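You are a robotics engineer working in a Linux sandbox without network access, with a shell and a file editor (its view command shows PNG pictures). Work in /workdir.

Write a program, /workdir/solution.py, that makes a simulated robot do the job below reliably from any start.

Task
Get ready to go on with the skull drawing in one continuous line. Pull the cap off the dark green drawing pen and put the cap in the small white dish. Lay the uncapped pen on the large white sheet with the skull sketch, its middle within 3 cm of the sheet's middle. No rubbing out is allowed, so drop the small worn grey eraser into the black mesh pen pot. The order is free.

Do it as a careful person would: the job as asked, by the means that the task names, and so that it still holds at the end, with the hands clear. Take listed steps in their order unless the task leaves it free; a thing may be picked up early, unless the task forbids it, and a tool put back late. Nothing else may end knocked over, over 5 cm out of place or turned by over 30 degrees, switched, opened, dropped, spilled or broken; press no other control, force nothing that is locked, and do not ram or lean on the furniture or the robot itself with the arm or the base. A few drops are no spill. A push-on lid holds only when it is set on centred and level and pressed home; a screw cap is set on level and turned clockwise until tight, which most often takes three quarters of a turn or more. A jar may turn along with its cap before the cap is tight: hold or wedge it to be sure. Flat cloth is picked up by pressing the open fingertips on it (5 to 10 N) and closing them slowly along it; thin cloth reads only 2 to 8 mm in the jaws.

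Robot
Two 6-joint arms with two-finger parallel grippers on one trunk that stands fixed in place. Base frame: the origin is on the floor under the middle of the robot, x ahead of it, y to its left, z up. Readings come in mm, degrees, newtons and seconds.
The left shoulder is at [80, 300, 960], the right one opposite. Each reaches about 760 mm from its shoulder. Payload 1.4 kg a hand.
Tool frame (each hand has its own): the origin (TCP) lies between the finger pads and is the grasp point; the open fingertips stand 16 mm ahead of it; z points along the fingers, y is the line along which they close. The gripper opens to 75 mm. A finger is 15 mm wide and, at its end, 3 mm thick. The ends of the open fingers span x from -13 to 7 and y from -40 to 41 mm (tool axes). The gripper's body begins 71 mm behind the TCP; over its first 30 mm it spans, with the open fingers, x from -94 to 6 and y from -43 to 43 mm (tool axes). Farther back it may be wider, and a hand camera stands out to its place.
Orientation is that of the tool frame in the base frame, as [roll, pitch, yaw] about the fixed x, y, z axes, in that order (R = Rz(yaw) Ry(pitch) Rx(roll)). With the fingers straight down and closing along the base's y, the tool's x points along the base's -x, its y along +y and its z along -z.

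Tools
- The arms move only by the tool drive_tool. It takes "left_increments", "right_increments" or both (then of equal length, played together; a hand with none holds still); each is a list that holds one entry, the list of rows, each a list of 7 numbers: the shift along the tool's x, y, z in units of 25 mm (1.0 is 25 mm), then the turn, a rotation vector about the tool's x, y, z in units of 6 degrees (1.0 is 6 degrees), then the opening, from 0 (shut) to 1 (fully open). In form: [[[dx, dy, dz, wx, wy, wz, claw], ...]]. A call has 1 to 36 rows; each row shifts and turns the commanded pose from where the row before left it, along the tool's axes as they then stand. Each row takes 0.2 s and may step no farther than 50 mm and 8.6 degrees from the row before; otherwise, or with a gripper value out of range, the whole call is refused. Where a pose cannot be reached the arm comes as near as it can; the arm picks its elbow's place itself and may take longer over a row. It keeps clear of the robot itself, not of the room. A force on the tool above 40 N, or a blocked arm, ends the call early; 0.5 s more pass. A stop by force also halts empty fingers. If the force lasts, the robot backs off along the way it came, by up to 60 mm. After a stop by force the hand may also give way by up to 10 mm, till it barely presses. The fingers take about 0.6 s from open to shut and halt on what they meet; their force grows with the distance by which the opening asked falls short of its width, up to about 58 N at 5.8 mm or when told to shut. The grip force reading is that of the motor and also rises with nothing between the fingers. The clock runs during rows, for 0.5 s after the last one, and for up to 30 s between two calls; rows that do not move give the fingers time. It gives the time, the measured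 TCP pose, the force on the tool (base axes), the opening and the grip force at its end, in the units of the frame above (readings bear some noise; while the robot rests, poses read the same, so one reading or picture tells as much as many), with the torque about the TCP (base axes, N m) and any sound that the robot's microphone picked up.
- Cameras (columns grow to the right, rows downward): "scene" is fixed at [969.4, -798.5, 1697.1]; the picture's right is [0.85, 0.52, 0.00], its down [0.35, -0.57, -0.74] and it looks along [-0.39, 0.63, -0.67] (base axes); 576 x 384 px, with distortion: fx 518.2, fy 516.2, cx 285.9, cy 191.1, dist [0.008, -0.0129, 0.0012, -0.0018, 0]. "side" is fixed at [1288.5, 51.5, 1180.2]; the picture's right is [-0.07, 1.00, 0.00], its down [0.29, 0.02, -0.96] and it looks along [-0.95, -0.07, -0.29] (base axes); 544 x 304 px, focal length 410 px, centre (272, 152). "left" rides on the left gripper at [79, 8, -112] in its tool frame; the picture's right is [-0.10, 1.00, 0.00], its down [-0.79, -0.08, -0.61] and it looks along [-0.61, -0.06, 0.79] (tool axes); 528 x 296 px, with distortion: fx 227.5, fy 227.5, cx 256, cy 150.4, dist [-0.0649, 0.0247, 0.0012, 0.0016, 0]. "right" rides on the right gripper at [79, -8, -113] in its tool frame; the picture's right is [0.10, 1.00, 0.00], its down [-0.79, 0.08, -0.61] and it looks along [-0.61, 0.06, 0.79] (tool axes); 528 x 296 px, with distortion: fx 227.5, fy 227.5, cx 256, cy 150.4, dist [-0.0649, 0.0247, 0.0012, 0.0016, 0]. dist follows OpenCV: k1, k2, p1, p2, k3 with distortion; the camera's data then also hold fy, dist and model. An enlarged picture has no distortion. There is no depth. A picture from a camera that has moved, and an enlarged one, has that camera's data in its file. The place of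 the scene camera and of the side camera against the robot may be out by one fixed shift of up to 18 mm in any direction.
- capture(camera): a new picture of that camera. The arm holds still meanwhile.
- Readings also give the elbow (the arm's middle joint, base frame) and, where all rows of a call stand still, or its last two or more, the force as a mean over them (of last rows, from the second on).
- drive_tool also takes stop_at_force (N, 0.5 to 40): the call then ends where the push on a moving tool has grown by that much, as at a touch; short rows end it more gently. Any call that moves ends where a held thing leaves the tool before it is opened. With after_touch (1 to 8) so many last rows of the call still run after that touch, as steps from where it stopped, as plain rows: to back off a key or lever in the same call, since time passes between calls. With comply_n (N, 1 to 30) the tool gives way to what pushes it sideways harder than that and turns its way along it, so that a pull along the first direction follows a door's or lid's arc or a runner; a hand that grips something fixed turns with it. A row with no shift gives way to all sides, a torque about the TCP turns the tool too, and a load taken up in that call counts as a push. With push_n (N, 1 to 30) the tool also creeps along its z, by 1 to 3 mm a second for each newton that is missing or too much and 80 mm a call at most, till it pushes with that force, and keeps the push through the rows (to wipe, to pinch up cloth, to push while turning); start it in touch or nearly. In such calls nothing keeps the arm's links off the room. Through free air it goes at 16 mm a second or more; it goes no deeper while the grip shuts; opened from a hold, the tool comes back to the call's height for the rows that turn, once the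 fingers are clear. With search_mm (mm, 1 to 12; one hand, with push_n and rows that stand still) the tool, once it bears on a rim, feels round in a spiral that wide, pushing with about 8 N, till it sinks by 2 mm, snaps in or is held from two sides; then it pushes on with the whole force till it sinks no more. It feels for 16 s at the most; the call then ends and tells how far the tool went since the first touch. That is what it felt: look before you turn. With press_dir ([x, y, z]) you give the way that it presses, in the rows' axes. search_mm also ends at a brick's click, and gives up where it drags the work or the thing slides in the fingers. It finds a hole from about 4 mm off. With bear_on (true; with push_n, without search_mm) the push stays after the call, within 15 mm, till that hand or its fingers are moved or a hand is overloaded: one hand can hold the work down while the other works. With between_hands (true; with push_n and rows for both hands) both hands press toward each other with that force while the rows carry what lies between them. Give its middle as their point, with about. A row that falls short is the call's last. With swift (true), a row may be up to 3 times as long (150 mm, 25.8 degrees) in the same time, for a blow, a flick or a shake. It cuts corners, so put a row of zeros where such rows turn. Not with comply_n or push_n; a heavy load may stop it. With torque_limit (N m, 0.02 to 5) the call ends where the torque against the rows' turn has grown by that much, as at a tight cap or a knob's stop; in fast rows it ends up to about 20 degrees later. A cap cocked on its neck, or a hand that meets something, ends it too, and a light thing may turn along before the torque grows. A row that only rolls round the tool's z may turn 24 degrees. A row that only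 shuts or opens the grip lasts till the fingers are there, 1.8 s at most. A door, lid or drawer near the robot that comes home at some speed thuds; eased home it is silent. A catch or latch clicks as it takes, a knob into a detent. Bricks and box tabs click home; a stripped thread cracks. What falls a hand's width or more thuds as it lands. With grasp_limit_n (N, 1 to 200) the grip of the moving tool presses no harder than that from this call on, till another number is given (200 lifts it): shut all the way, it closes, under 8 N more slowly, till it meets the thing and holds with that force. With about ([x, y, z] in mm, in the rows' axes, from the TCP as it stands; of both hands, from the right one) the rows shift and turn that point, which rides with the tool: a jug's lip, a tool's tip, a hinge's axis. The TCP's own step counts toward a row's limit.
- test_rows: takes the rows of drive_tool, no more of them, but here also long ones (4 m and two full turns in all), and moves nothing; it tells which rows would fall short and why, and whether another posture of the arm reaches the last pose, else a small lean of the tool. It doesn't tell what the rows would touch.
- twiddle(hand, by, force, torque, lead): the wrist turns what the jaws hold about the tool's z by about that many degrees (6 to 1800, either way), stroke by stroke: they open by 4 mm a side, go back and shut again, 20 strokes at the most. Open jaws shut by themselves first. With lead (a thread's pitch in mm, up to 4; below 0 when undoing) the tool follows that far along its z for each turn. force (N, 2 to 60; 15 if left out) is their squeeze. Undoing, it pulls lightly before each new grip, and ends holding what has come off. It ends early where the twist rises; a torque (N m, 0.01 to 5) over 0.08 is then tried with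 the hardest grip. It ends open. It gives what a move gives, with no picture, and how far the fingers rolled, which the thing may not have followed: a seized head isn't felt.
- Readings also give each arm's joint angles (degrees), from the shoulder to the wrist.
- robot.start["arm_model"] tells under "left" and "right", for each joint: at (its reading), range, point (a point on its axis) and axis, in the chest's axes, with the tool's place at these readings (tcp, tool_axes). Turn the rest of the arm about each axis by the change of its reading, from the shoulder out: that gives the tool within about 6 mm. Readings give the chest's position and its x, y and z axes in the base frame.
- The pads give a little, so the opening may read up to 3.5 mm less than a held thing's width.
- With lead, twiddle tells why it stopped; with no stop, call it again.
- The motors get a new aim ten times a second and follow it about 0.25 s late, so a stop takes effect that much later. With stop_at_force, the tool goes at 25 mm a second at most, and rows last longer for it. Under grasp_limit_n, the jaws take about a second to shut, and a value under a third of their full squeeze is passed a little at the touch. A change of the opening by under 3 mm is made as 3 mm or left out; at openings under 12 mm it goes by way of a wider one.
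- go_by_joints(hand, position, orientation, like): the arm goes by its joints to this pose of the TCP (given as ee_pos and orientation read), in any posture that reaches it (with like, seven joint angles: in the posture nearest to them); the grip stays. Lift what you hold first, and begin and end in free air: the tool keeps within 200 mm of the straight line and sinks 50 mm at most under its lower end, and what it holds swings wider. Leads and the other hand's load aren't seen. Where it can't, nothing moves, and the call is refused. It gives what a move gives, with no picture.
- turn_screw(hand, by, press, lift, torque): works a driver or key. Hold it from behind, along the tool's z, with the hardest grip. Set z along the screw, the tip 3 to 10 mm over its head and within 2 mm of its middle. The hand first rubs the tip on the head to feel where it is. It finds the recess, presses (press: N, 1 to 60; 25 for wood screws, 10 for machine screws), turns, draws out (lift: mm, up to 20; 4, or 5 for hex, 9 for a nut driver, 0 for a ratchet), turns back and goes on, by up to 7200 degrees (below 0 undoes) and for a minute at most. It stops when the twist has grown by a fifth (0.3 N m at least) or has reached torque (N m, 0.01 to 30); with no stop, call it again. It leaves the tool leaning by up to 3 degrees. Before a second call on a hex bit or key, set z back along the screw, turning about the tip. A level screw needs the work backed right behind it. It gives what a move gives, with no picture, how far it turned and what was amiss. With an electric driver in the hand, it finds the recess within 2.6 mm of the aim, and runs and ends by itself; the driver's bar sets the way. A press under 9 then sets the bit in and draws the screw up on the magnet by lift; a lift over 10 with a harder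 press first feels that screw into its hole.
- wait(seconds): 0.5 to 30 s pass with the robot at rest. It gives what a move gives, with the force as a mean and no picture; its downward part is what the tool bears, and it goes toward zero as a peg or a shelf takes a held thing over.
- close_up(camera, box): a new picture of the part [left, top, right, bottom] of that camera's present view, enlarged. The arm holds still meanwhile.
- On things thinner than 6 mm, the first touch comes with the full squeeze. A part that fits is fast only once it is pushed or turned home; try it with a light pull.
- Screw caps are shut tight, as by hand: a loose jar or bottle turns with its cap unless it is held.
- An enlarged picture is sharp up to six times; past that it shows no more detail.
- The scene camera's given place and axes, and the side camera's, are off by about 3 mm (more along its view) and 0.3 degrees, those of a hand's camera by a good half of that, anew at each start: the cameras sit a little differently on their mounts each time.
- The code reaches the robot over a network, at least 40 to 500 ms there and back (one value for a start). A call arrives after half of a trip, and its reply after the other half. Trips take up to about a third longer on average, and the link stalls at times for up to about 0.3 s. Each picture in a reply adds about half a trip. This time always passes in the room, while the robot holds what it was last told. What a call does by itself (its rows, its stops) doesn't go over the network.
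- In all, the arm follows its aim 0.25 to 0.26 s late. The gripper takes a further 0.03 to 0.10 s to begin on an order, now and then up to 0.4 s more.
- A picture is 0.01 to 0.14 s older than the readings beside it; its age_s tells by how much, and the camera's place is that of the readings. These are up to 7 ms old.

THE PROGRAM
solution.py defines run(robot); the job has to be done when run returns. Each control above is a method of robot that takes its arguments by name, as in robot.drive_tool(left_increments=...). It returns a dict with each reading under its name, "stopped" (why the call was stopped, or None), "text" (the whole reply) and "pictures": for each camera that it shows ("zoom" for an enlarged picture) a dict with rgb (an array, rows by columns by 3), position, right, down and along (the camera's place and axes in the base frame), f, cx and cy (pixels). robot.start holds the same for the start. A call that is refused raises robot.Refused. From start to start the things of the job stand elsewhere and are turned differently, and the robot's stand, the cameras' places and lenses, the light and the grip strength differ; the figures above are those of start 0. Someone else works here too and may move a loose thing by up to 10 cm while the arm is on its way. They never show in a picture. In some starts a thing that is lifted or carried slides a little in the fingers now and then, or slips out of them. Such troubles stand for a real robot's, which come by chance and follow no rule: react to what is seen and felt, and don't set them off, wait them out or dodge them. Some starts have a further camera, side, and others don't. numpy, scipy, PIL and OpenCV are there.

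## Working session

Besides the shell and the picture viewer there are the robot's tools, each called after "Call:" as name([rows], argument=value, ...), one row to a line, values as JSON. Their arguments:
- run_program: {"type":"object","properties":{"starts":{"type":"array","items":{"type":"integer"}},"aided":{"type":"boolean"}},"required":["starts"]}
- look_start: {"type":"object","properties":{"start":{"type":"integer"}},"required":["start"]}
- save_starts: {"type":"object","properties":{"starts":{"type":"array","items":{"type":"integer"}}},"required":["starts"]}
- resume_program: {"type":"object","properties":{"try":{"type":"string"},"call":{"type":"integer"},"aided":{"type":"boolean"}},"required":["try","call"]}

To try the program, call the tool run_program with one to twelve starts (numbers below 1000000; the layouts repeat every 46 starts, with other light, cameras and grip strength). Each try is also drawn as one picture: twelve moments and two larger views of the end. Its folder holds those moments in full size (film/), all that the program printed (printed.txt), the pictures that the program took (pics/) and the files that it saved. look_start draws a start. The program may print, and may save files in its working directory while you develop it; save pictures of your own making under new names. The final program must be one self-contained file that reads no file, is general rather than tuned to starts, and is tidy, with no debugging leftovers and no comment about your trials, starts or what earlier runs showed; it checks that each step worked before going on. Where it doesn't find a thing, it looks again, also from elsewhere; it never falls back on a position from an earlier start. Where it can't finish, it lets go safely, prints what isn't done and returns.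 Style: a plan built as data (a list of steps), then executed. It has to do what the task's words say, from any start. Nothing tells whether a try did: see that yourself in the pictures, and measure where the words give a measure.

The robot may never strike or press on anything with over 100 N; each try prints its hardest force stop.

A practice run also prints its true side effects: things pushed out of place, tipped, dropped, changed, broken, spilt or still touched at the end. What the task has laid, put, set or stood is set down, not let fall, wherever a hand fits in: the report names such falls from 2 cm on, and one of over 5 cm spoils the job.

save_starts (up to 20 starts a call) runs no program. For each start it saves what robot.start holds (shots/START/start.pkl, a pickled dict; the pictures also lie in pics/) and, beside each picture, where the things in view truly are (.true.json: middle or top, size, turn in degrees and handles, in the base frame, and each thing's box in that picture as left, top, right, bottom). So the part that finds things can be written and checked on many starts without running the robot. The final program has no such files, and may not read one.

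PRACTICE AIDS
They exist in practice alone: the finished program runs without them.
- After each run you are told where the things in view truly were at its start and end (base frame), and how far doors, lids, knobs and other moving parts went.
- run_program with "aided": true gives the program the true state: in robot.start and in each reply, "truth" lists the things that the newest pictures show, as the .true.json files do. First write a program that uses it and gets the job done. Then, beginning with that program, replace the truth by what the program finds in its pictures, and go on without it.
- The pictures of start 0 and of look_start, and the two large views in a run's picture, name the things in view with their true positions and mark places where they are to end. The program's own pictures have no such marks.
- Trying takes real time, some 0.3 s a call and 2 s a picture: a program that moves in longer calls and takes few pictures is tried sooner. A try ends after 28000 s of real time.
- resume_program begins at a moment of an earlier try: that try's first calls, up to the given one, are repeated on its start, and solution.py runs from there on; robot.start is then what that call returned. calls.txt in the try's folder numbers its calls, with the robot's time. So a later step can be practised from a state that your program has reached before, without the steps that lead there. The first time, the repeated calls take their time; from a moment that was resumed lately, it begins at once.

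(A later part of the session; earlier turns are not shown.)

```bash
cd /workdir && cat src/c_arms.py src/d_hands.py
```

```text
# ---------------------------------------------------------------------------- a model of the arms

FULL_OPENING = 75.0
NIP = np.array([0.0, 0.0, 11.0])
TIPS = np.array([[-6.5, 0.0, 16.0], [6.5, 0.0, 16.0]])
FINGER = {"depth": (-71, -55, -34, -16, 0, 16), "back": (-94, -94, -58, -40, -23, -6.5),
          "thickness": (29, 29, 19, 12, 7, 3)}
BODY = [block((-94, -43, -101), (6.5, 43, -71)), block((-94, -30, -200), (-15, 30, -101))]
CAMERA = block((69, -18, -123), (90, 18, -101))
CROSSBAR = np.array([[-150.0, -435.0, 795.0], [165.0, 435.0, 880.0]])


def fingers(opening):
    """Both fingers, cut into convex slices, in the tool's frame."""
    cuts = []
    for depth in np.linspace(-71, 16, 11):
        back, thickness = (np.interp(depth, FINGER["depth"], FINGER[key]) for key in ("back", "thickness"))
        cuts.append(combinations(np.linspace(back, 6.5, 5), (opening / 2, opening / 2 + thickness), [depth]).T)
    return [np.vstack(pair) * [1, side, 1] for pair in zip(cuts, cuts[1:]) for side in (1, -1)]


def carried(points, position, axes):
    """Points of the tool's frame, with the tool at one or many poses."""
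    return position[..., None, :] + points @ inverse(axes)


def holding_pose(way, floor):
    """The tool's pose at a thing, with the fingertips at the height floor.

    A way is the thing's spot (x, y, yaw) and a grip: the hand's heading against the thing's yaw,
    its lean, and the place along the thing where the jaws close. Many ways stand in columns.
    """
    x, y, yaw, facing, lean, along = way
    axes = tool_axes(yaw + facing, lean)
    position = np.stack([x, y, 0 * x], -1) + np.asarray(along)[..., None] * direction(yaw) - axes @ NIP
    position[..., 2] = floor - (axes[..., 2, :] @ TIPS.T).min(-1)
    return position, axes


class Linkage:
    """One arm's six joints: a swing, three parallel hinges, a tilt and a roll."""

    def __init__(self, model, chest):
        used = np.flatnonzero(length(np.array(model["axis"])) > 0.5)
        self.rest, self.limits, axes = (np.array(model[key], float)[used] for key in ("at", "range", "axis"))
        self.axes = axes / length(axes)[:, None]
        self.points = np.array(model["point"])[used] + chest
        self.tcp = np.array(model["tcp"]) + chest
        self.tool = Rotation.from_matrix(np.array(model["tool_axes"]).T).as_matrix()
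        self.wrist = self.points[4] + self.axes[4] * ((self.points[5] - self.points[4]) @ self.axes[4])
        self.upper, self.fore = np.diff(self.points[1:4], axis=0)
        self.bend = angle_about(self.axes[1], self.upper, self.fore)
        self.limits[2, 0] = self.rest[2] - self.bend + 18.0

    def chain(self, joints):
        """Where each joint and the tool are, and the tool's axes."""
        matrix, places = np.eye(3), [self.points[0]]
        links = np.diff([*self.points, self.tcp], axis=0)
        for axis, link, angle in zip(self.axes, links, np.moveaxis(joints - self.rest, -1, 0)):
            matrix = matrix @ turn(axis, angle)
            places.append(places[-1] + matrix @ link)
        return places, matrix @ self.tool

    def pose(self, joints):
        places, axes = self.chain(joints)
        return places[-1], axes

    def joints(self, position, axes):
        """The angles for one or many poses; the elbow comes out straight where the arm is too short."""
        swing_axis, hinge, _, _, tilt_axis, roll_axis = self.axes
        base, shoulder, _, knuckle = self.points[:4]
        whole = axes @ self.tool.T
        wrist = position + whole @ (self.wrist - self.tcp)
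        swing = angle_about(swing_axis, self.wrist - base, wrist - base)
        back = turn(swing_axis, -swing)
        whole, wrist = back @ whole, turned(back, wrist - base) + base
        pointing = whole @ roll_axis
        tilt = np.degrees(np.arcsin(np.clip(pointing @ hinge, -1, 1)) - np.arcsin(roll_axis @ hinge))
        tilt = tilt * np.sign(np.cross(tilt_axis, roll_axis) @ hinge)
        pitch = angle_about(hinge, turn(tilt_axis, tilt) @ roll_axis, pointing)
        left_over = inverse(turn(hinge, pitch) @ turn(tilt_axis, tilt)) @ whole
        roll = angle_about(roll_axis, tilt_axis, left_over @ tilt_axis)
        reach = wrist + turn(hinge, pitch) @ (knuckle - self.wrist) - shoulder
        upper, fore = length(self.upper), length(self.fore)
        cosine = np.clip((length(reach) ** 2 - upper ** 2 - fore ** 2) / (2 * upper * fore), -1, 1)
        bend = np.degrees(np.arccos(cosine)) - self.bend
        lift = angle_about(hinge, self.upper + turn(hinge, bend) @ self.fore, reach)
        return self.rest + np.stack([swing, lift, bend, pitch - lift - bend, tilt, roll], -1)

    def within_limits(self, position, axes):
        return np.clip(self.joints(position, axes), self.limits[:, 0] + 4, self.limits[:, 1] - 4)

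    def strain(self, joints):
        """A cost that grows as joints near their ends, and is infinite at them."""
        room = np.minimum(joints - self.limits[:, 0], self.limits[:, 1] - joints)
        return np.where(room.min(-1) > 6, np.sum(ramp(room, 36, 6) ** 2, -1) * 4, np.inf)

    def between(self, start, end, stride):
        """Postures from start (left out) to end, one for each row of a call."""
        position, axes = self.pose(np.linspace(start, end, 21))
        pace = max(length(np.diff(position, axis=0)).max() / stride,
                   length(rotation_vector(inverse(axes[:-1]) @ axes[1:])).max() / 6.5)
        return np.linspace(start, end, int(20 * pace) + 2)[1:]


# ---------------------------------------------------------------------------- where the hands truly are

class Calibration:
    """A Kalman filter for the scene camera's shift (3 numbers) and each arm's joint errors (6).

    The map of the grain stays as the scene camera drew it; to_map and from_map allow for the shift.
    """

    def __init__(self, eye):
        self.eye = np.array(eye, float)
        self.state = np.zeros(15)
        self.spread = np.diag([9.0] * 3 + [1.8] * 12) ** 2
        self.postures = {}
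        self.grain = self.bare = None

    def draw_map(self, views):
        total = weight = 1e-6
        for view in views:
            grain, mask = view.moved(self.eye, view.axes).grain(*REGION)
            share = np.float32(view.focal[0] / 500) ** 3
            total, weight = total + share * grain, weight + share * mask
        self.grain, self.bare = total / weight, weight > 0.01

    def scale(self, state):
        return 1 + state[2] / (self.eye[2] - DESK)

    def from_map(self, xy, state):
        return self.eye[:2] + state[:2] + (xy - self.eye[:2]) * self.scale(state)

    def to_map(self, xy, state):
        return self.eye[:2] + (xy - self.eye[:2] - state[:2]) / self.scale(state)

    @staticmethod
    def corrected(view, hand, joints, state):
        """A hand's view, moved from where the joint readings put it to where the state puts it."""
        (read, read_axes), (true, true_axes) = map(hand.linkage.pose, (joints, joints + state[hand.slot]))
        change = true_axes @ read_axes.T
        return view.moved(true + change @ (view.position - read), change @ view.axes)

    def matches(self, view, state, half, search):
        """Rays to patches of grain in a view, and where the map has the same patches."""
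        view = view.moved(np.r_[self.to_map(view.position[:2], state),
                                DESK + (view.position[2] - DESK) / self.scale(state)], view.axes)
        ahead = view.position[:2] + 200 * view.axes[:2, 2]
        low, high = np.clip(np.round([ahead - 320, ahead + 320]), *REGION)
        grain, mask = view.grain(low, high)
        wide = half + search
        known = np.pad(self.grain, wide)
        points, found = [], []
        for y, x in itertools.product(*(range(half, size - half, half) for size in grain.shape)):
            patch = np.s_[y - half:y + half, x - half:x + half]
            left, top = np.int32(low - REGION[0]) + (x, y)
            if mask[patch].mean() < 0.8 or not self.bare[top, left]:
                continue
            score = cv2.matchTemplate(known[top:top + 2 * wide, left:left + 2 * wide], grain[patch], cv2.TM_CCORR)
            _, best, _, (i, j) = cv2.minMaxLoc(score)
            if 0 < i < 2 * search and 0 < j < 2 * search:
                before, after = score[[j, j - 1], [i - 1, i]], score[[j, j + 1], [i + 1, i]]
                points.append(np.r_[low + (x, y), DESK])
                found.append(low + (x + i, y + j) - search + (after - before) / (4 * best - 2 * (before + after) + 1e-6))
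        points = np.reshape(points, (-1, 3))
        return view.rays(view.pixels(points)[0]), np.reshape(found, (-1, 2)), np.maximum(view.footprint(points) / 2, 1)

    def update(self, view, hand, joints):
        """Learn from a hand's picture taken at these joint readings; False where its grain isn't known."""
        spread = self.spread.copy()
        travel = np.abs(joints - self.postures.get(hand.name, joints)).max()
        spread[hand.slot, hand.slot] += np.eye(6) * np.interp(travel, (0, 40), (0.1, 0.4)) ** 2
        prior, state = np.linalg.inv(spread), self.state
        chance = np.random.default_rng(0)
        for half, search, tolerance in ((20, 45, 4.0), (20, 15, 3.0), (14, 6, 2.0)):
            rays, found, blur = self.matches(self.corrected(view, hand, joints, state), state, half, search)
            if len(rays) < 8:
                return False

            def misses(at):
                seen = self.corrected(view, hand, joints, at).hit(rays)[:, :2]
                return (seen - self.from_map(found, at)) / blur[:, None]

            def solve(chosen, noise):
                rows = slopes[chosen].reshape(-1, 15) / noise
                weight = prior + rows.T @ rows
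                pull = prior @ (self.state - state) - rows.T @ miss[chosen].ravel() / noise
                return np.linalg.solve(weight, pull), weight

            def merit(step):
                change = state + step - self.state
                return np.sum(length(miss + slopes @ step) < tolerance) - 0.1 * change @ prior @ change

            miss = misses(state)
            slopes = np.stack([(misses(state + 0.01 * unit) - miss) / 0.01 for unit in np.eye(15)], -1)
            step = max((solve(chance.choice(len(rays), 3, replace=False), 1.0)[0] for _ in range(300)), key=merit)
            for _ in range(2):
                agree = length(miss + slopes @ step) < tolerance
                step, weight = solve(agree, max(1.0, 0.2 * np.sqrt(agree.sum())))
            state = state + step
        if agree.sum() < max(12, 0.4 * len(rays)):
            return False
        self.state, self.spread, self.postures[hand.name] = state, np.linalg.inv(weight), joints
        return True


# ---------------------------------------------------------------------------- moving a hand

HOVER = 40.0
RELEASE = 12.0
LIFT_OFF = ((0, 6), (0, 20), (0, HOVER))


@dataclass
class Load:
    name: str
    grip: np.ndarray      # facing, lean, along
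    width: float          # what the jaws read when they took it

    @property
    def points(self):
        position, axes = holding_pose(np.r_[0.0, 0.0, 0.0, self.grip], 0.0)
        return (SHAPES[self.name].points[::2] - position) @ axes


class Hand:
    """One arm. Poses and joint angles are the true ones, as far as the calibration knows them."""

    def __init__(self, desk, name, slot):
        self.desk, self.name, self.slot = desk, name, slot
        self.linkage = Linkage(desk.reading["arm_model"][name], desk.reading["chest position"])
        self.side = np.sign(self.linkage.points[0][1])
        self.rest = np.array([300.0, 480.0 * self.side, DESK + 200])
        self.opening = FULL_OPENING
        self.aim = self.read_joints
        self.load = None

    @property
    def other(self):
        return next(hand for hand in self.desk.hands if hand is not self)

    @property
    def width(self):
        return self.desk.reading[f"{self.name}_gripper_width"]

    @property
    def read_joints(self):
        position, orientation = (self.desk.reading[f"{self.name}_{key}"] for key in ("ee_pos", "orientation"))
        axes = Rotation.from_euler("xyz", orientation, degrees=True).as_matrix()
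        return self.linkage.joints(np.array(position), axes)

    @property
    def joints(self):
        return self.read_joints + self.desk.calibration.state[self.slot]

    @property
    def pose(self):
        return self.linkage.pose(self.joints)

    @property
    def lag(self):
        """From where the TCP is to where it is told to be."""
        return self.linkage.pose(self.aim)[0] - self.linkage.pose(self.read_joints)[0]

    @property
    def parked(self):
        return length(self.pose[0] - self.rest) < 50

    def parts(self):
        """The hand and its arm as convex point sets in the base frame."""
        places, axes = self.linkage.chain(self.joints)
        links = [sausage(start, end, 45) for start, end in zip(places[1:5], places[2:6])]
        return [carried(part, places[-1], axes) for part in [*fingers(self.width), *BODY, CAMERA]] + links

    def room(self, position, axes, opening, ignore, load=None):
        """At each pose, the hand's distance from the things and the robot, and its height over the desk."""
        shape = [np.unique(np.vstack(fingers(opening)), axis=0), *BODY, CAMERA] + ([load.points] if load else [])
        points = carried(np.vstack(shape), position, axes)
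        gaps = [length(points - np.clip(points, *CROSSBAR))]
        gaps += [SHAPES[name].gap(points, spot) for name, spot in self.desk.spots.items()
                 if SHAPES[name].wall and name not in ignore]
        if self.other.name not in ignore:
            gaps.append(cKDTree(np.vstack(self.other.parts())).query(points, distance_upper_bound=60)[0])
        return np.min(gaps, (0, -1)), points[..., 2].min(-1) - DESK

    def strain(self, ways, floor):
        """The joints' cost of each way of standing at a thing, and of hovering over it."""
        position, axes = holding_pose(ways, floor)
        return sum(self.linkage.strain(self.linkage.joints(position + rise * UP, axes)) for rise in (0, HOVER))

    def detour(self, ways, floor):
        """A small cost for the distance that the joints have to go."""
        return length(self.linkage.joints(*holding_pose(ways, floor)) - self.joints) / 80

    def rate(self, ways, floor, opening, ignore, extra, load=None, sweep=LIFT_OFF):
        """The cost of each way. For the likeliest, the room counts at each (back, up) of the sweep."""
        rough = self.strain(ways, floor) + extra
        best = np.argsort(rough)[:min(300, np.isfinite(rough).sum())]
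        cost = np.full(len(rough), np.inf)
        if len(best):
            position, axes = holding_pose(ways[:, best], floor)
            ahead = direction(ways[2, best] + ways[3, best])
            room = np.min([self.room(position - back * ahead + up * UP, axes, opening, ignore, load)[0]
                           for back, up in sweep], 0)
            cost[best] = np.where(room > 2, rough[best] + 12 * ramp(room, 22, 2) ** 2, np.inf)
        return cost

    def rows(self, path, keep_lag):
        """Rows for a path of joint angles. The lag of the arm behind its aim is kept, or else let go."""
        lag = np.linspace(1, float(keep_lag), len(path) + 1)[:, None] * (self.aim - self.read_joints)
        aims = np.vstack([self.joints, path]) - self.desk.calibration.state[self.slot] + lag
        self.aim = aims[-1]
        position, axes = self.linkage.pose(aims)
        shifts = turned(inverse(axes[:-1]), np.diff(position, axis=0)) / 25
        turns = rotation_vector(inverse(axes[:-1]) @ axes[1:]) / 6
        return np.c_[shifts, turns, np.full(len(shifts), self.opening / FULL_OPENING)].tolist()

    def line(self, position, axes, count):
        return np.linspace(self.joints, self.linkage.joints(position, axes), count + 1)[1:]

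    def move(self, position, axes, keep_lag=True):
        path = self.linkage.between(self.joints, self.linkage.joints(position, axes), 12)
        self.desk.drive({self: path}, keep_lag)

    def settle(self, position, axes):
        """Make up for the friction that leaves the soft arm beside its aim; it may stay above it."""
        for _ in range(3):
            at, at_axes = self.pose
            if length((position - at)[:2]) < 2.5 and length(rotation_vector(at_axes.T @ axes)) < 1.5:
                return
            self.move(np.r_[position[:2], min(position[2], at[2])], axes)

    def rise(self, height):
        """Go straight up till the TCP is about this high over the desk."""
        position, axes = self.pose
        if position[2] < DESK + height - 8:
            self.move(np.r_[position[:2], DESK + height + 5], axes, keep_lag=False)

    def travel(self, position, axes):
        """Go to a pose by the lowest route that keeps clear of everything."""
        ends, routes = [self.pose, (position, axes)], []
        for level in (0, 75, 110, 145, 180, 220):
            raised = [(np.r_[at[:2], max(at[2], DESK + level)], at_axes) for at, at_axes in ends]
            stops = [self.joints] + [self.linkage.within_limits(*pose) for pose in (*raised, ends[1])]
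            path = np.vstack([stops[0]] + [self.linkage.between(start, end, 20 if self.load else 35)
                                           for start, end in zip(stops, stops[1:]) if length(end - start) > 0.1])
            routes.append((self.shortfall(path), path))
            if routes[-1][0] <= 0:
                break
        shortfall, path = min(routes, key=lambda route: route[0])
        if not np.isfinite(shortfall):
            raise Trouble(f"the {self.name} hand has no clear route")
        if len(path) > 1:
            self.desk.drive({self: path[1:]}, keep_lag=False)

    def shortfall(self, path):
        """By how much a path comes too close to anything; less room will do near ends that have little."""
        position, axes = self.linkage.pose(path)
        gone = np.r_[0, np.cumsum(length(np.diff(position[:, :2], axis=0)))]
        ignore = [self.load.name] if self.load else []
        worst = 0.0
        for room, wanted in zip(self.room(position, axes, self.width, ignore, self.load), (30, 24)):
            if room.min() < min(6, room[0] - 3, room[-1] - 3):
                return np.inf
            needed = np.minimum(room[0] + gone / 6, room[-1] + (gone[-1] - gone) / 6) - 4
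            worst = max(worst, np.max(np.minimum(needed, wanted) - room))
        return worst

    def sink(self, position, axes, touch=True):
        """Go the last bit straight down, in short steps, till the hand no longer follows."""
        self.settle(position + 14 * UP, axes)
        self.move(position - 2 * UP, axes)
        stalls = 0
        while touch:
            at, at_axes = self.pose
            self.move(at - 5 * UP, at_axes)
            stalled = at[2] - self.pose[0][2] < 1.8
            if stalled and at[2] < position[2] + 6:
                return
            stalls += stalled
            if stalls > 3 or self.pose[0][2] < position[2] - 12:
                raise Trouble(f"the {self.name} hand finds no surface where it should touch one")

    def set_jaws(self, opening, rows=1, **options):
        self.opening = min(opening, FULL_OPENING)
        widths = np.linspace(np.clip(self.width, 0, FULL_OPENING), self.opening, rows + 1)[1:]
        steps = [[0.0] * 6 + [float(width / FULL_OPENING)] for width in widths]
        self.desk.call("drive_tool", **{f"{self.name}_increments": [steps]}, **options)

    def release(self):
        """Take the press off, then open slowly and no wider than need be."""
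        self.load = None
        if self.lag[2] < -6:
            self.move(self.pose[0] - (self.lag[2] + 2) * UP, self.pose[1])
        self.set_jaws(self.width + RELEASE, rows=4)

    def park(self):
        """Stand off to the side, out of the scene camera's way; a hand with a load stays where it is."""
        if not (self.load or self.parked):
            self.rise(HOVER + 20)
            self.travel(self.rest, tool_axes(30 * self.side, 0))


# ---------------------------------------------------------------------------- looking

LOOKOUTS = ((330, 260, 0), (330, 60, -20), (450, 120, -20), (450, 300, 10), (260, 260, -70))


class Desk:
    """The robot at its desk: its readings, its pictures, and where it has seen the things."""

    def __init__(self, robot):
        self.robot = robot
        self.reading = dict(robot.start)
        self.camera = View(robot.start["pictures"]["scene"])
        self.calibration = Calibration(self.camera.position)
        self.hands = [Hand(self, "left", slice(3, 9)), Hand(self, "right", slice(9, 15))]
        self.spots = {}

    def call(self, control, **arguments):
        try:
            reply = getattr(self.robot, control)(**arguments)
        except self.robot.Refused as refusal:
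            raise Trouble(f"{control} was refused: {refusal}") from refusal
        self.reading.update(reply)
        return reply

    def drive(self, paths, keep_lag):
        """Play paths of joint angles, one for each hand that moves, and see that the loads are kept."""
        rows = {f"{hand.name}_increments": hand.rows(path, keep_lag) for hand, path in paths.items()}
        try:
            for first in range(0, max(map(len, rows.values())), 36):
                reply = self.call("drive_tool", **{key: [value[first:first + 36]] for key, value in rows.items()})
                lost = [hand for hand in self.hands if hand.load and hand.width < 0.6 * hand.load.width]
                for hand in lost:
                    hand.load = None
                if set(lost) & set(paths):
                    raise Trouble("it slipped out of the fingers")
                if reply["stopped"]:
                    raise Trouble(f"a move was stopped: {reply['stopped']}")
        except Trouble:
            for hand in paths:
                hand.aim = hand.read_joints
            raise

    def scene_view(self, points=None):
        """A picture from the scene camera, enlarged to these points if any are given."""
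        shift = self.calibration.state[:3]
        if points is None:
            view = View(self.call("capture", camera="scene")["pictures"]["scene"])
        else:
            pixels = self.camera.pixels(points - shift)[0]
            size = np.array(self.camera.size, float)
            half = size / 2 * np.clip(np.max(np.ptp(pixels, axis=0) / size), 1 / 6, 1)
            middle = np.clip((pixels.min(0) + pixels.max(0)) / 2, half, size - half)
            box = np.r_[middle - half, middle + half].tolist()
            view = View(self.call("close_up", camera="scene", box=box)["pictures"]["zoom"])
        view.position += shift
        for hand in self.hands:
            view.hide(hand.parts(), 8)
        return view

    def close_view(self, name, spot):
        points = placed(SHAPES[name].points, spot)
        return self.scene_view(np.vstack([points + offset for offset in ring(55, 4)]))

    def tiles(self):
        """Four enlarged pictures that cover the desk."""
        middles = REGION.mean(0) + combinations((-165, 130), (-210, 190)).T
        return [self.scene_view(block([*middle - 170, DESK], [*middle + 170, DESK], 500)) for middle in middles]

    def hand_view(self, hand):
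        """A picture from a hand, which also brings the calibration up to date."""
        picture = self.call("capture", camera=hand.name)["pictures"][hand.name]
        return self.learn_from(View(picture), hand, hand.read_joints)

    def learn_from(self, view, hand, joints):
        calibration, before = self.calibration, self.calibration.state
        view.hide([carried(part, *hand.linkage.pose(joints)) for part in fingers(hand.width) + BODY], 2)
        calibration.corrected(view, hand, joints, before).hide(hand.other.parts(), 6)
        if calibration.update(view, hand, joints):
            for spot in self.spots.values():
                spot[:2] = calibration.from_map(calibration.to_map(spot[:2], before), calibration.state)
        return calibration.corrected(view, hand, joints, calibration.state)

    def search_views(self):
        """Ever more thorough looks at the desk."""
        yield self.scene_view()
        for hand in self.hands:
            hand.park()
        yield self.scene_view()
        yield from self.tiles()
        for hand in self.hands:
            if not (hand.load or hand.other.load):
                for x, y, heading in LOOKOUTS:
                    hand.travel(np.array([x, y * hand.side, DESK + 170]), tool_axes(heading * hand.side, 0))
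                    yield self.hand_view(hand)
                hand.park()

    def find(self, name, views=()):
        """Look for a thing in the views given, then in more and more, and note where it is."""
        for view in itertools.chain(views, self.search_views()):
            sighting = find_in(view, name, self.spots.get(name))
            if sighting and name != "sheet":
                sighting = find_in(self.close_view(name, sighting.spot), name, sighting.spot) or sighting
            if sighting:
                self.spots[name] = sighting.spot
                return sighting
        self.spots.pop(name, None)
        raise Trouble(f"the {name} is nowhere to be seen")

    def follow(self, name, view):
        """Note where a thing is, if the view shows it at or near its last place."""
        sighting = find_in(view, name, self.spots[name], near=True)
        if sighting:
            self.spots[name] = sighting.spot
        return sighting
```

```bash
cd /workdir && cat src/e_job.py; cat dev/hooks.py dev/build.sh dev/tr.sh dev/off.py dev/show.py
```

```text
# ---------------------------------------------------------------------------- picking up and setting down

@dataclass
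class Handling:
    widths: tuple         # what the jaws may read on it
    opening: float        # how wide they come down on it
    squeeze: float        # N
    facings: tuple        # headings of the hand against the thing's yaw


@dataclass
class Target:
    floor: float          # height of the fingertips as they let go
    heights: tuple        # how far over that the hand stops to look
    tilts: tuple          # by how much its lean may differ from that at the grasp
    solid: bool = True    # whether it sinks till it touches


HANDLING = {
    "eraser": Handling((14, 34), 52, 25, tuple(range(0, 360, 10))),
    "capped pen": Handling((7, 19), 38, 50, (0, 180)),
    "pen": Handling((7, 15), 38, 40, (0, 180)),
    "cap": Handling((7, 19), 38, 30, (0, 180)),
}
TARGETS = {
    "pot": Target(DESK + POT_HEIGHT - 12, (50, 30), tuple(range(-40, 81, 10)), solid=False),
    "dish": Target(DESK + DISH_FLOOR, (50, 32), (-16, -8, 0, 8, 16)),
    "sheet": Target(DESK + 1, (HOVER,), (0,)),
}
LEANS = np.arange(-16.0, 45.0, 6.0)
CAP_MIDDLE = 59.0
CAP_GRIPS = combinations([180], [36, 42], [CAP_MIDDLE + 6])
BARREL_GRIPS = combinations([0], [37], [-18])
RECOIL = LIFT_OFF + ((55, HOVER + 5), (110, HOVER + 5))


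def pair_up(spots, grips):
    """Every grip at every spot, as ways."""
    spots, grips = np.reshape(spots, (3, -1)), np.reshape(grips, (3, -1))
    return np.vstack([np.repeat(spots, grips.shape[1], 1), np.tile(grips, spots.shape[1])])


def cheapest(ways, cost):
    if not np.isfinite(cost.min(initial=np.inf)):
        raise Trouble("the hand can't get there")
    return ways[:, cost.argmin()]


class Job:
    """What the steps of the plan do, and how they are checked."""

    def __init__(self, robot):
        self.desk = Desk(robot)
        self.hands, self.spots = self.desk.hands, self.desk.spots
        self.first_views = [(View(robot.start["pictures"][hand.name]), hand, hand.read_joints) for hand in self.hands]
        self.free = None              # for each point of the map, how far bare desk reaches round it
        self.eraser_edge = None
        self.capped = True            # None where only a look can tell
        self.delivered = set()

    def holder(self, name):
        return next((hand for hand in self.hands if hand.load and hand.load.name == name), None)

    def descend(self, hand, name, costs, floor, heights):
        """Come down over a thing by stages, looking anew at each; gives the way to stand at it."""
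        way, stage = cheapest(*costs()), 0
        for _ in range(9):
            position, axes = holding_pose(way, floor)
            back = direction(way[2] + way[3]) * way[4] * max(heights[stage] - 55, 0) / 50
            (hand.move if stage else hand.travel)(position + heights[stage] * UP - back, axes)
            seen = name != "sheet" and self.desk.follow(name, self.desk.hand_view(hand))
            if stage == 0 or not seen:
                view = self.desk.scene_view()
                for thing in TARGETS.keys() & self.spots.keys() - {name}:
                    self.desk.follow(thing, view)
                if not (seen or self.desk.follow(name, view) or stage):
                    raise Trouble(f"the {name} is no longer where it was")
            way = cheapest(*costs())
            new_position, new_axes = holding_pose(way, floor)
            if length(new_position - position) > 14 or length(rotation_vector(axes.T @ new_axes)) > 14:
                hand.rise(position[2] - DESK + HOVER)
                stage = 0
            elif stage == len(heights) - 1:
                return way
            else:
                stage += 1
        raise Trouble(f"the {name} doesn't stay put")

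    def pick_costs(self, hand, name, grips, extra):
        ways = pair_up(self.spots[name], grips)
        if name == "eraser" and self.eraser_edge is not None:
            widths = np.ptp(self.eraser_edge @ direction(ways[2] + ways[3] + 90)[:, :2].T, axis=0)
            extra = extra + 1.5 * (widths - widths.min())
        return ways, hand.rate(ways, DESK, HANDLING[name].opening, [name], extra + hand.detour(ways, DESK))

    def take(self, hand, name, grips, extra=0.0, heights=(120, HOVER, 15)):
        """Close the jaws on a thing that lies on the desk, by the best of the grips."""
        handling = HANDLING[name]
        hand.set_jaws(handling.opening)
        way = self.descend(hand, name, lambda: self.pick_costs(hand, name, grips, extra), DESK, heights)
        hand.sink(*holding_pose(way, DESK))
        hand.set_jaws(0.0, grasp_limit_n=handling.squeeze)
        if not handling.widths[0] < hand.width < handling.widths[1]:
            raise Trouble(f"the jaws read {hand.width:.0f} mm, which is not the {name}")
        hand.load = Load(name, way[3:].copy(), hand.width)

    def lift(self, hand):
        del self.spots[hand.load.name]
        hand.rise(HOVER + 14)

    def fetch(self, name, onward):
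        """Pick a thing up by its middle; onward(hand, lean) is the cost of what is to follow."""
        sighting = self.desk.find(name)
        if name == "eraser":
            self.eraser_edge = eraser_outline(sighting)
        grips, offers = combinations(HANDLING[name].facings, LEANS, [0]), []
        for hand in self.hands:
            if not hand.load:
                later = [min(onward(hand, lean), 40) + abs(lean - 8) / 25 for lean in LEANS]
                extra = np.interp(grips[1], LEANS, later)
                offers.append((self.pick_costs(hand, name, grips, extra)[1].min(), hand, extra))
        if not offers:
            raise Trouble("no hand is free")
        _, hand, extra = min(offers, key=lambda offer: offer[0])
        hand.other.park()
        self.take(hand, name, grips, extra)
        self.lift(hand)
        return hand

    def ways_to(self, target, grip):
        facing, lean, along = grip
        leans = [lean + tilt for tilt in TARGETS[target].tilts if -25 < lean + tilt < 85]
        return combinations(*self.spots[target][:2, None], range(0, 360, 10), [facing], leans, [along])

    def delivery_costs(self, hand, target):
        place, load = TARGETS[target], hand.load
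        ways = self.ways_to(target, load.grip)
        extra = hand.detour(ways, place.floor) + np.abs(ways[4] - load.grip[1]) / (4 if place.solid else 40)
        return ways, hand.rate(ways, place.floor, load.width + RELEASE, [load.name], extra)

    def deliver(self, hand, target):
        """Bring what the hand holds to its target and let go there."""
        place, name = TARGETS[target], hand.load.name
        way = self.descend(hand, target, lambda: self.delivery_costs(hand, target), place.floor, place.heights)
        position, axes = holding_pose(way, place.floor)
        hand.move(position + 14 * UP, axes)
        hand.sink(position, axes, place.solid)
        hand.release()
        self.delivered.add(name)
        if place.solid:
            self.spots[name] = way[:3].copy()
        hand.rise(position[2] - DESK + HOVER + 15)

    def set_aside(self, hand, taker=None, grips=None, sweep=LIFT_OFF):
        """Set the load on bare desk, still held, and so that taker can get at it by one of the grips."""
        load, calibration = hand.load, self.desk.calibration
        spots = combinations(range(280, 601, 20), range(-260, 261, 20), range(0, 360, 15))
        outline = SHAPES[load.name].points[::5] @ inverse(turn(UP, spots[2]))
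        cells = np.int32(calibration.to_map(spots[:2].T[:, None] + outline[..., :2], calibration.state) - REGION[0])
        free = self.free[cells[..., 1], cells[..., 0]].min(-1)
        spots, free = spots[:, free > 4], free[free > 4]
        ways, ignore = pair_up(spots, load.grip), [load.name] + ([taker.name, hand.name] if taker else [])
        extra, later = 8 * ramp(free, 35, 0) ** 2 + hand.detour(ways, DESK), 0.0
        if taker:
            later = np.minimum(taker.strain(pair_up(spots, grips), DESK), 1e3).reshape(-1, grips.shape[1]).min(1)
        cost = hand.rate(ways, DESK, load.width + RELEASE, ignore, extra + later, load, sweep)
        if taker:
            cost = taker.rate(pair_up(spots, grips), DESK, HANDLING[load.name].opening, ignore,
                              np.repeat(cost - later, grips.shape[1]), None, sweep).reshape(-1, grips.shape[1]).min(1)
        way = cheapest(ways, cost)
        position, axes = holding_pose(way, DESK)
        hand.travel(position + HOVER * UP, axes)
        self.desk.hand_view(hand)
        hand.move(position + 14 * UP, axes)
        hand.sink(position, axes)
        self.spots[load.name] = way[:3].copy()

    def pull_apart(self, cap_hand, pen_hand, ahead):
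        """Draw the hands apart along the pen till the cap comes off.

        The arms bend a long way before the pull is strong enough, so each step also sets the hands
        straight again. They work high enough to spring back freely when the cap lets go.
        """
        hands, outward = (cap_hand, pen_hand), np.array([ahead, -ahead])
        starts, attitudes = zip(*(hand.pose for hand in hands))

        def shift_to(shifts, keep_lag, rows):
            self.desk.drive({hand: hand.line(start + shift, axes, rows)
                             for hand, start, shift, axes in zip(hands, starts, shifts, attitudes)}, keep_lag)
            return np.array([hand.pose[0] for hand in hands]) - starts

        shifts = shift_to([HOVER * UP] * 2, False, 5)
        for _ in range(15):
            parted = np.sum(shifts * outward)
            if parted > 55:
                shift_to(outward * [[20], [70]] + (HOVER + 3) * UP, False, 8)
                return
            level = HOVER + 3 - min(hand.lag[2] for hand in hands)
            shifts = shift_to(np.r_[shifts.mean(0)[:2], level] + (parted / 2 + 11) * outward, True, 3)
        raise Trouble("the cap does not come off")

    # ------------------------------------------------------------------------ what the steps do

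    def survey(self):
        """Map the grain of the desk, find the things, and note where the desk is bare."""
        for hand in self.hands:
            hand.park()
        views = [self.desk.scene_view(), *self.desk.tiles()]
        calibration = self.desk.calibration
        calibration.draw_map(views)
        for name in ("sheet", "dish", "pot", "eraser", "capped pen"):
            with contextlib.suppress(Trouble):
                self.desk.find(name, views)
        if len(self.spots) < 3:
            raise Trouble("most of the things are not to be seen")
        bare, outlines = np.uint8(calibration.bare), []
        for name, spot in self.spots.items():
            points = calibration.to_map(placed(SHAPES[name].points, spot)[:, :2], calibration.state)
            outlines.append(cv2.convexHull(np.int32(points - REGION[0])))
            if name in HANDLING:
                cv2.polylines(bare, outlines[-1:], True, 1, 40)
        between = cv2.fillConvexPoly(np.zeros_like(bare), cv2.convexHull(np.vstack(outlines)), 1)
        bare = cv2.morphologyEx(bare, cv2.MORPH_CLOSE, np.ones((5, 5)))
        self.free = cv2.distanceTransform(bare & between, cv2.DIST_L2, 3)
        for view, hand, joints in self.first_views:
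            self.desk.learn_from(view, hand, joints)

    def bring(self, name, target):
        """Take a thing to its target, by way of a second grasp where the first doesn't reach there."""
        def onward(hand, lean):
            return hand.strain(self.ways_to(target, (0, lean, 0)), TARGETS[target].floor).min()

        if target not in self.spots:
            self.desk.find(target)
        hand = self.holder(name) or self.fetch(name, onward)
        hand.other.park()
        if not np.isfinite(self.delivery_costs(hand, target)[1].min()):
            taker, lean = min(itertools.product(self.hands, LEANS), key=lambda choice: onward(*choice))
            self.set_aside(hand, taker, combinations((0, 180), [lean], [0]))
            hand.release()
            hand.park()
            hand = self.fetch(name, onward)
        self.deliver(hand, target)
        hand.park()

    def uncap(self):
        """One hand lays the pen across the robot's front by its cap, the other takes the barrel, both pull."""
        name = "capped pen"
        if "sheet" not in self.spots:
            self.desk.find("sheet")
        pen_hand = min(self.hands, key=lambda hand: length(hand.rest[:2] - self.spots["sheet"][:2]))
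        cap_hand = pen_hand.other
        pen_hand.park()
        self.desk.find(name)
        steep = np.abs(CAP_GRIPS[1] - 42) / 4
        if not np.isfinite(self.pick_costs(cap_hand, name, CAP_GRIPS, steep)[1].min()):
            hand = self.fetch(name, lambda *_: 0.0)
            self.set_aside(hand, cap_hand, CAP_GRIPS)
            hand.release()
            hand.park()
        self.take(cap_hand, name, CAP_GRIPS, steep)
        self.lift(cap_hand)
        self.set_aside(cap_hand, pen_hand, BARREL_GRIPS, RECOIL)
        self.take(pen_hand, name, BARREL_GRIPS, heights=(90, HOVER, 15))
        self.capped, spot = None, self.spots.pop(name)
        ahead = direction(spot[2])
        for hand in self.hands:
            hand.load.grip[2] = (carried(NIP[None], *hand.pose)[0] - spot) @ ahead
        self.pull_apart(cap_hand, pen_hand, ahead)
        pen_hand.load.name, cap_hand.load.name = "pen", "cap"
        cap_hand.load.grip[2] -= CAP_MIDDLE
        self.capped = False

    def let_go(self, names):
        """Set down those of the things named that are held, and bring the free hands to rest."""
        holders = [hand for hand in self.hands if hand.load and hand.load.name in names]
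        if len(holders) == 2 and holders[0].load.name == holders[1].load.name:
            with contextlib.suppress(Trouble):
                self.desk.drive({hand: hand.line(np.r_[hand.pose[0][:2], DESK + 12], hand.pose[1], 12)
                                 for hand in holders}, False)
            for hand in holders:
                hand.load = None
        for hand in sorted(self.hands, key=lambda hand: bool(hand.load)):
            with contextlib.suppress(Trouble):
                if hand.load and hand in holders:
                    if hand.load.name not in self.spots:
                        self.set_aside(hand)
                    hand.release()
                elif not hand.load and hand.opening == 0:
                    hand.release()
                hand.park()

    # ------------------------------------------------------------------------ how the steps are checked

    def surveyed(self):
        return self.free is not None

    def eraser_in_pot(self):
        if self.holder("eraser") or "eraser" in self.spots:
            return False
        if shows_eraser(self.desk.find("pot")):
            return True
        return "eraser" in self.delivered and not find_in(self.desk.scene_view(), "eraser")

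    def uncapped(self):
        if self.capped is None:
            self.spots.pop("capped pen", None)
            sighting = self.desk.find("pen")
            self.capped = kind_of_rod(sighting.view, "pen", sighting.spot) == "capped pen"
            if self.capped:
                del self.spots["pen"]
        return not self.capped

    def pen_on_sheet(self):
        if self.holder("pen"):
            return False
        sheet = self.desk.find("sheet")
        return length(self.desk.find("pen", [sheet.view]).spot[:2] - sheet.spot[:2]) < 20

    def cap_in_dish(self):
        if self.holder("cap"):
            return False
        dish = self.desk.find("dish")
        return shows_cap(dish)

    def hands_clear(self):
        return all(hand.parked and not hand.load for hand in self.hands)


# ---------------------------------------------------------------------------- the plan

@dataclass(eq=False)
class Step:
    task: str
    do: Callable
    check: Callable
    after: tuple = ()     # steps that must be done first
    handles: tuple = ()   # things that are set down again if the step goes wrong


SURVEY = Step("find the things on the desk", Job.survey, Job.surveyed)
UNCAP = Step("pull the cap off the pen", Job.uncap, Job.uncapped, (SURVEY,), ("capped pen",))
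PLAN = [
    SURVEY,
    Step("drop the eraser into the pot", lambda job: job.bring("eraser", "pot"), Job.eraser_in_pot,
         (SURVEY,), ("eraser",)),
    UNCAP,
    Step("lay the pen on the middle of the sheet", lambda job: job.bring("pen", "sheet"), Job.pen_on_sheet,
         (UNCAP,), ("pen",)),
    Step("put the cap in the dish", lambda job: job.bring("cap", "dish"), Job.cap_in_dish,
         (UNCAP,), ("cap",)),
    Step("take the hands clear", lambda job: job.let_go(HANDLING), Job.hands_clear),
]
ROUNDS = 6


def run(robot):
    """Go through the plan till a whole round finds nothing left to do; the last round only checks."""
    job = Job(robot)
    for rounds_left in range(ROUNDS, -1, -1):
        undone, acted = {}, False
        for step in PLAN:
            if any(earlier in undone for earlier in step.after):
                undone[step] = "an earlier step is not done"
                continue
            try:
                if step.check(job):
                    continue
                if rounds_left:
                    acted = True
                    step.do(job)
                if not (rounds_left and step.check(job)):
                    raise Trouble("it does not look done")
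            except Trouble as trouble:
                undone[step] = trouble
                job.let_go(step.handles)
        if not (undone or acted):
            print("The job is done.")
            return
    for step, reason in undone.items():
        print(f"Not done: {step.task} ({reason}).")


# ============ practice hooks (never in the final file)
import pickle, time, traceback
np.set_printoptions(suppress=True, linewidth=200, precision=1)
LOG = []; LINES = []; VERBOSE = globals().get('VERBOSE', 0)
TN = {'capped pen': 'drawing pen', 'pen': 'drawing pen', 'cap': 'pen cap', 'eraser': 'worn eraser', 'dish': 'mixing dish', 'pot': 'pen pot', 'sheet': 'drawing sheet'}
def say(*a, level=1):
    s = ' '.join(str(x) for x in a); LINES.append(s)
    if level <= VERBOSE: print(s)
_call = Desk.call; NCALL = [0]
def call(self, control, **kw):
    r = _call(self, control, **kw); NCALL[0] += 1
    if control == 'drive_tool':
        for h in self.hands:
            k = h.name + '_increments'
            if k in kw:
                p, R = h.pose
                say(' ', NCALL[0], r['t'], h.name[0], 'n%d' % len(kw[k][0]), p, 'lean %.1f' % np.degrees(np.arccos(-R[2, 2])), 'roll %.1f' % np.degrees(np.arcsin(R[2, 1])), 'lag', h.linkage.pose(h.aim)[0] - h.linkage.pose(h.read_joints)[0], 'F', r[h.name + '_ft_force'], 'w', h.width, r[h.name + '_gripper_force'],
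                    {a: b for a, b in kw.items() if 'incr' not in a} or '', r['stopped'] or '', r['text'][r['text'].find('sound'):][:80] if 'sound' in r['text'] else '', level=2)
    else:
        pic = dict(list(r['pictures'].values())[0]); pic['rgb'] = cv2.imencode('.png', pic['rgb'])[1]
        LOG.append(dict(n=NCALL[0], cam=kw.get('camera'), zoom=control == 'close_up', pic=pic, truth=r.get('truth'), state=self.calibration.state.copy(), spots={k: v.copy() for k, v in self.spots.items()},
                        read={k: v for k, v in self.reading.items() if k not in ('pictures', 'truth', 'text')}))
        say(' ', NCALL[0], control, kw.get('camera'), 'pic', len(LOG) - 1, level=3)
    return r
Desk.call = call
_upd = Calibration.update
def upd(self, view, hand, joints):
    p0 = hand.linkage.pose(joints + self.state[hand.slot])[0]; ok = _upd(self, view, hand, joints)
    say('   cal', hand.name[0], ok, hand.linkage.pose(joints + self.state[hand.slot])[0] - p0, 's', self.state[:3], level=2)
    if LOG and LOG[-1]['cam'] == hand.name: LOG[-1]['state'] = self.state.copy()
    return ok
Calibration.update = upd
_fi = find_in
def find_in(view, name, last=None, *a, **k):
    s = _fi(view, name, last, *a, **k)
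    T = {t['name']: t for t in (LOG[-1]['truth'] or [])} if LOG else {}
    say('   see', name, 'pic', len(LOG) - 1, None if s is None else '%s %.2f/%.2f' % (s.spot, s.match, s.seen), ('true', T[TN[name]].get('centre')) if TN[name] in T else '', level=2)
    return s
def traced(cls, name):
    f = getattr(cls, name)
    def g(self, *a, **k):
        say(name, *[getattr(x, 'name', x) for x in a if isinstance(x, (str, Hand))], level=1)
        try: return f(self, *a, **k)
        except Trouble as e:
            if not hasattr(e, 'told'): e.told = 1; say('!! call', NCALL[0], name, e, level=0)
            raise
    setattr(cls, name, g)
for n in ('take', 'deliver', 'set_aside', 'fetch', 'pull_apart', 'let_go'): traced(Job, n)
traced(Desk, 'find'); traced(Hand, 'park')
def wrap_step(st):
    do, check = st.do, st.check
    def d(job):
        say('== STEP', st.task, level=1)
        try: return do(job)
        except Trouble as e:
            if not hasattr(e, 'told'): e.told = 1; say('!! call', NCALL[0], st.task, e, level=0)
            raise
    def c(job):
        r = check(job); say('== check', st.task, r, level=1); return r
    st.do, st.check = d, c
for st in PLAN: wrap_step(st)
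_run = run
def run(robot):
    t = time.process_time()
    try: _run(robot)
    except Exception: print(traceback.format_exc()[-1500:])
    finally:
        print('calls', NCALL[0], 'pics', len(LOG), 'cpu %.0f' % (time.process_time() - t))
        pickle.dump(LOG, open('log.pkl', 'wb')); open('trace.txt', 'w').write('\n'.join(LINES))
#!/bin/bash
# build.sh [verbosity]  -> practice build;  build.sh final -> clean file
cd /workdir
cat src/*.py > solution.py
if [ "$1" != final ]; then echo "VERBOSE=${1:-0}" >> solution.py; cat dev/hooks.py >> solution.py; for f in "${@:2}"; do cat $f >> solution.py; done; fi
python3 -m py_compile solution.py && wc -l solution.py
#!/bin/bash
# tr.sh RUNPREFIX [from-pattern] [to-pattern]
d=$(ls -d /workdir/runs/$1* | tail -1)
grep -v -E "capture|close_up|^park|^find" $d/trace.txt | sed -n "/${2:-.}/,/${3:-NEVERMATCH}/p" | sed -e "s/('true', /T/; s/ \+/ /g; s/\[ /[/g" | cut -c1-${W:-140}
import sys,pickle,glob,types; sys.path.insert(0,'/workdir/dev')
from show import load
from mont import mont
exec(''.join(open(f).read() for f in sorted(glob.glob('/workdir/src/*.py'))))
np.set_printoptions(suppress=True,linewidth=190,precision=2)
TN = {'capped pen': 'drawing pen', 'pen': 'drawing pen', 'cap': 'pen cap', 'eraser': 'worn eraser', 'dish': 'mixing dish', 'pot': 'pen pot', 'sheet': 'drawing sheet'}
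S0=pickle.load(open('/workdir/shots/0/start.pkl','rb'))
def view_of(e):
    d=Desk(types.SimpleNamespace(start={**S0,**e['read']})); d.calibration.state=e['state']; v=View(e['pic'])
    if e['cam']=='scene':
        v.position+=e['state'][:3]
        for h in d.hands: v.hide(h.parts(),8)
        return v
    h=d.hands[e['cam']=='right']; q=h.read_joints
    v.hide([carried(p,*h.linkage.pose(q)) for p in fingers(h.width)+BODY],2)
    v=d.calibration.corrected(v,h,q,e['state']); v.hide(h.other.parts(),6); return v
def draw(e,v,items):
    im=e['pic']['rgb'].copy()
    if e['pic'].get('dist') is not None:
        K=np.diag([*v.focal,1.]);K[:2,2]=v.centre; im=cv2.undistort(im,K,np.array(e['pic']['dist'],float))
    im[v.clear<.5]=im[v.clear<.5]*.7+np.array([0,0,70])
    for n,s in items:
        for p in SHAPES[n].parts: cv2.polylines(im,[cv2.convexHull(np.int32(v.pixels(placed(p,s))[0]*16))],True,(255,0,255),1,cv2.LINE_AA,4)
    return im
def chans(e):
    r,g,b=np.moveaxis(np.log(cv2.GaussianBlur(e['pic']['rgb'].astype(np.float32),(0,0),.7)+4),-1,0)
    w,rd=r-b,r-g; wood=(w>.5)&(rd>.17); wood&=w>np.percentile(w[wood],70)-.15
    n=[np.median(c[wood]) for c in(w,rd,g)]; plain=(n[0]-w)/.7
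    return plain,g-n[2],n[1]-rd-.3*plain,n[1]-rd
import sys,pickle,glob,cv2,numpy as np
sys.path.insert(0,'/workdir/dev')
from mont import mont
def load(run):
    d=sorted(glob.glob(f'/workdir/runs/{run}*'))[-1]; L=pickle.load(open(d+'/log.pkl','rb'))
    for e in L: e['pic']['rgb']=cv2.imdecode(e['pic']['rgb'],1)
    return L
if __name__=='__main__':
    L=load(sys.argv[1]); idx=[int(a) for a in sys.argv[2].split(',')]
    mont([L[i]['pic']['rgb'] for i in idx],cols=int(sys.argv[3]) if len(sys.argv)>3 else 2,scale=float(sys.argv[4]) if len(sys.argv)>4 else 1,labels=idx)
```

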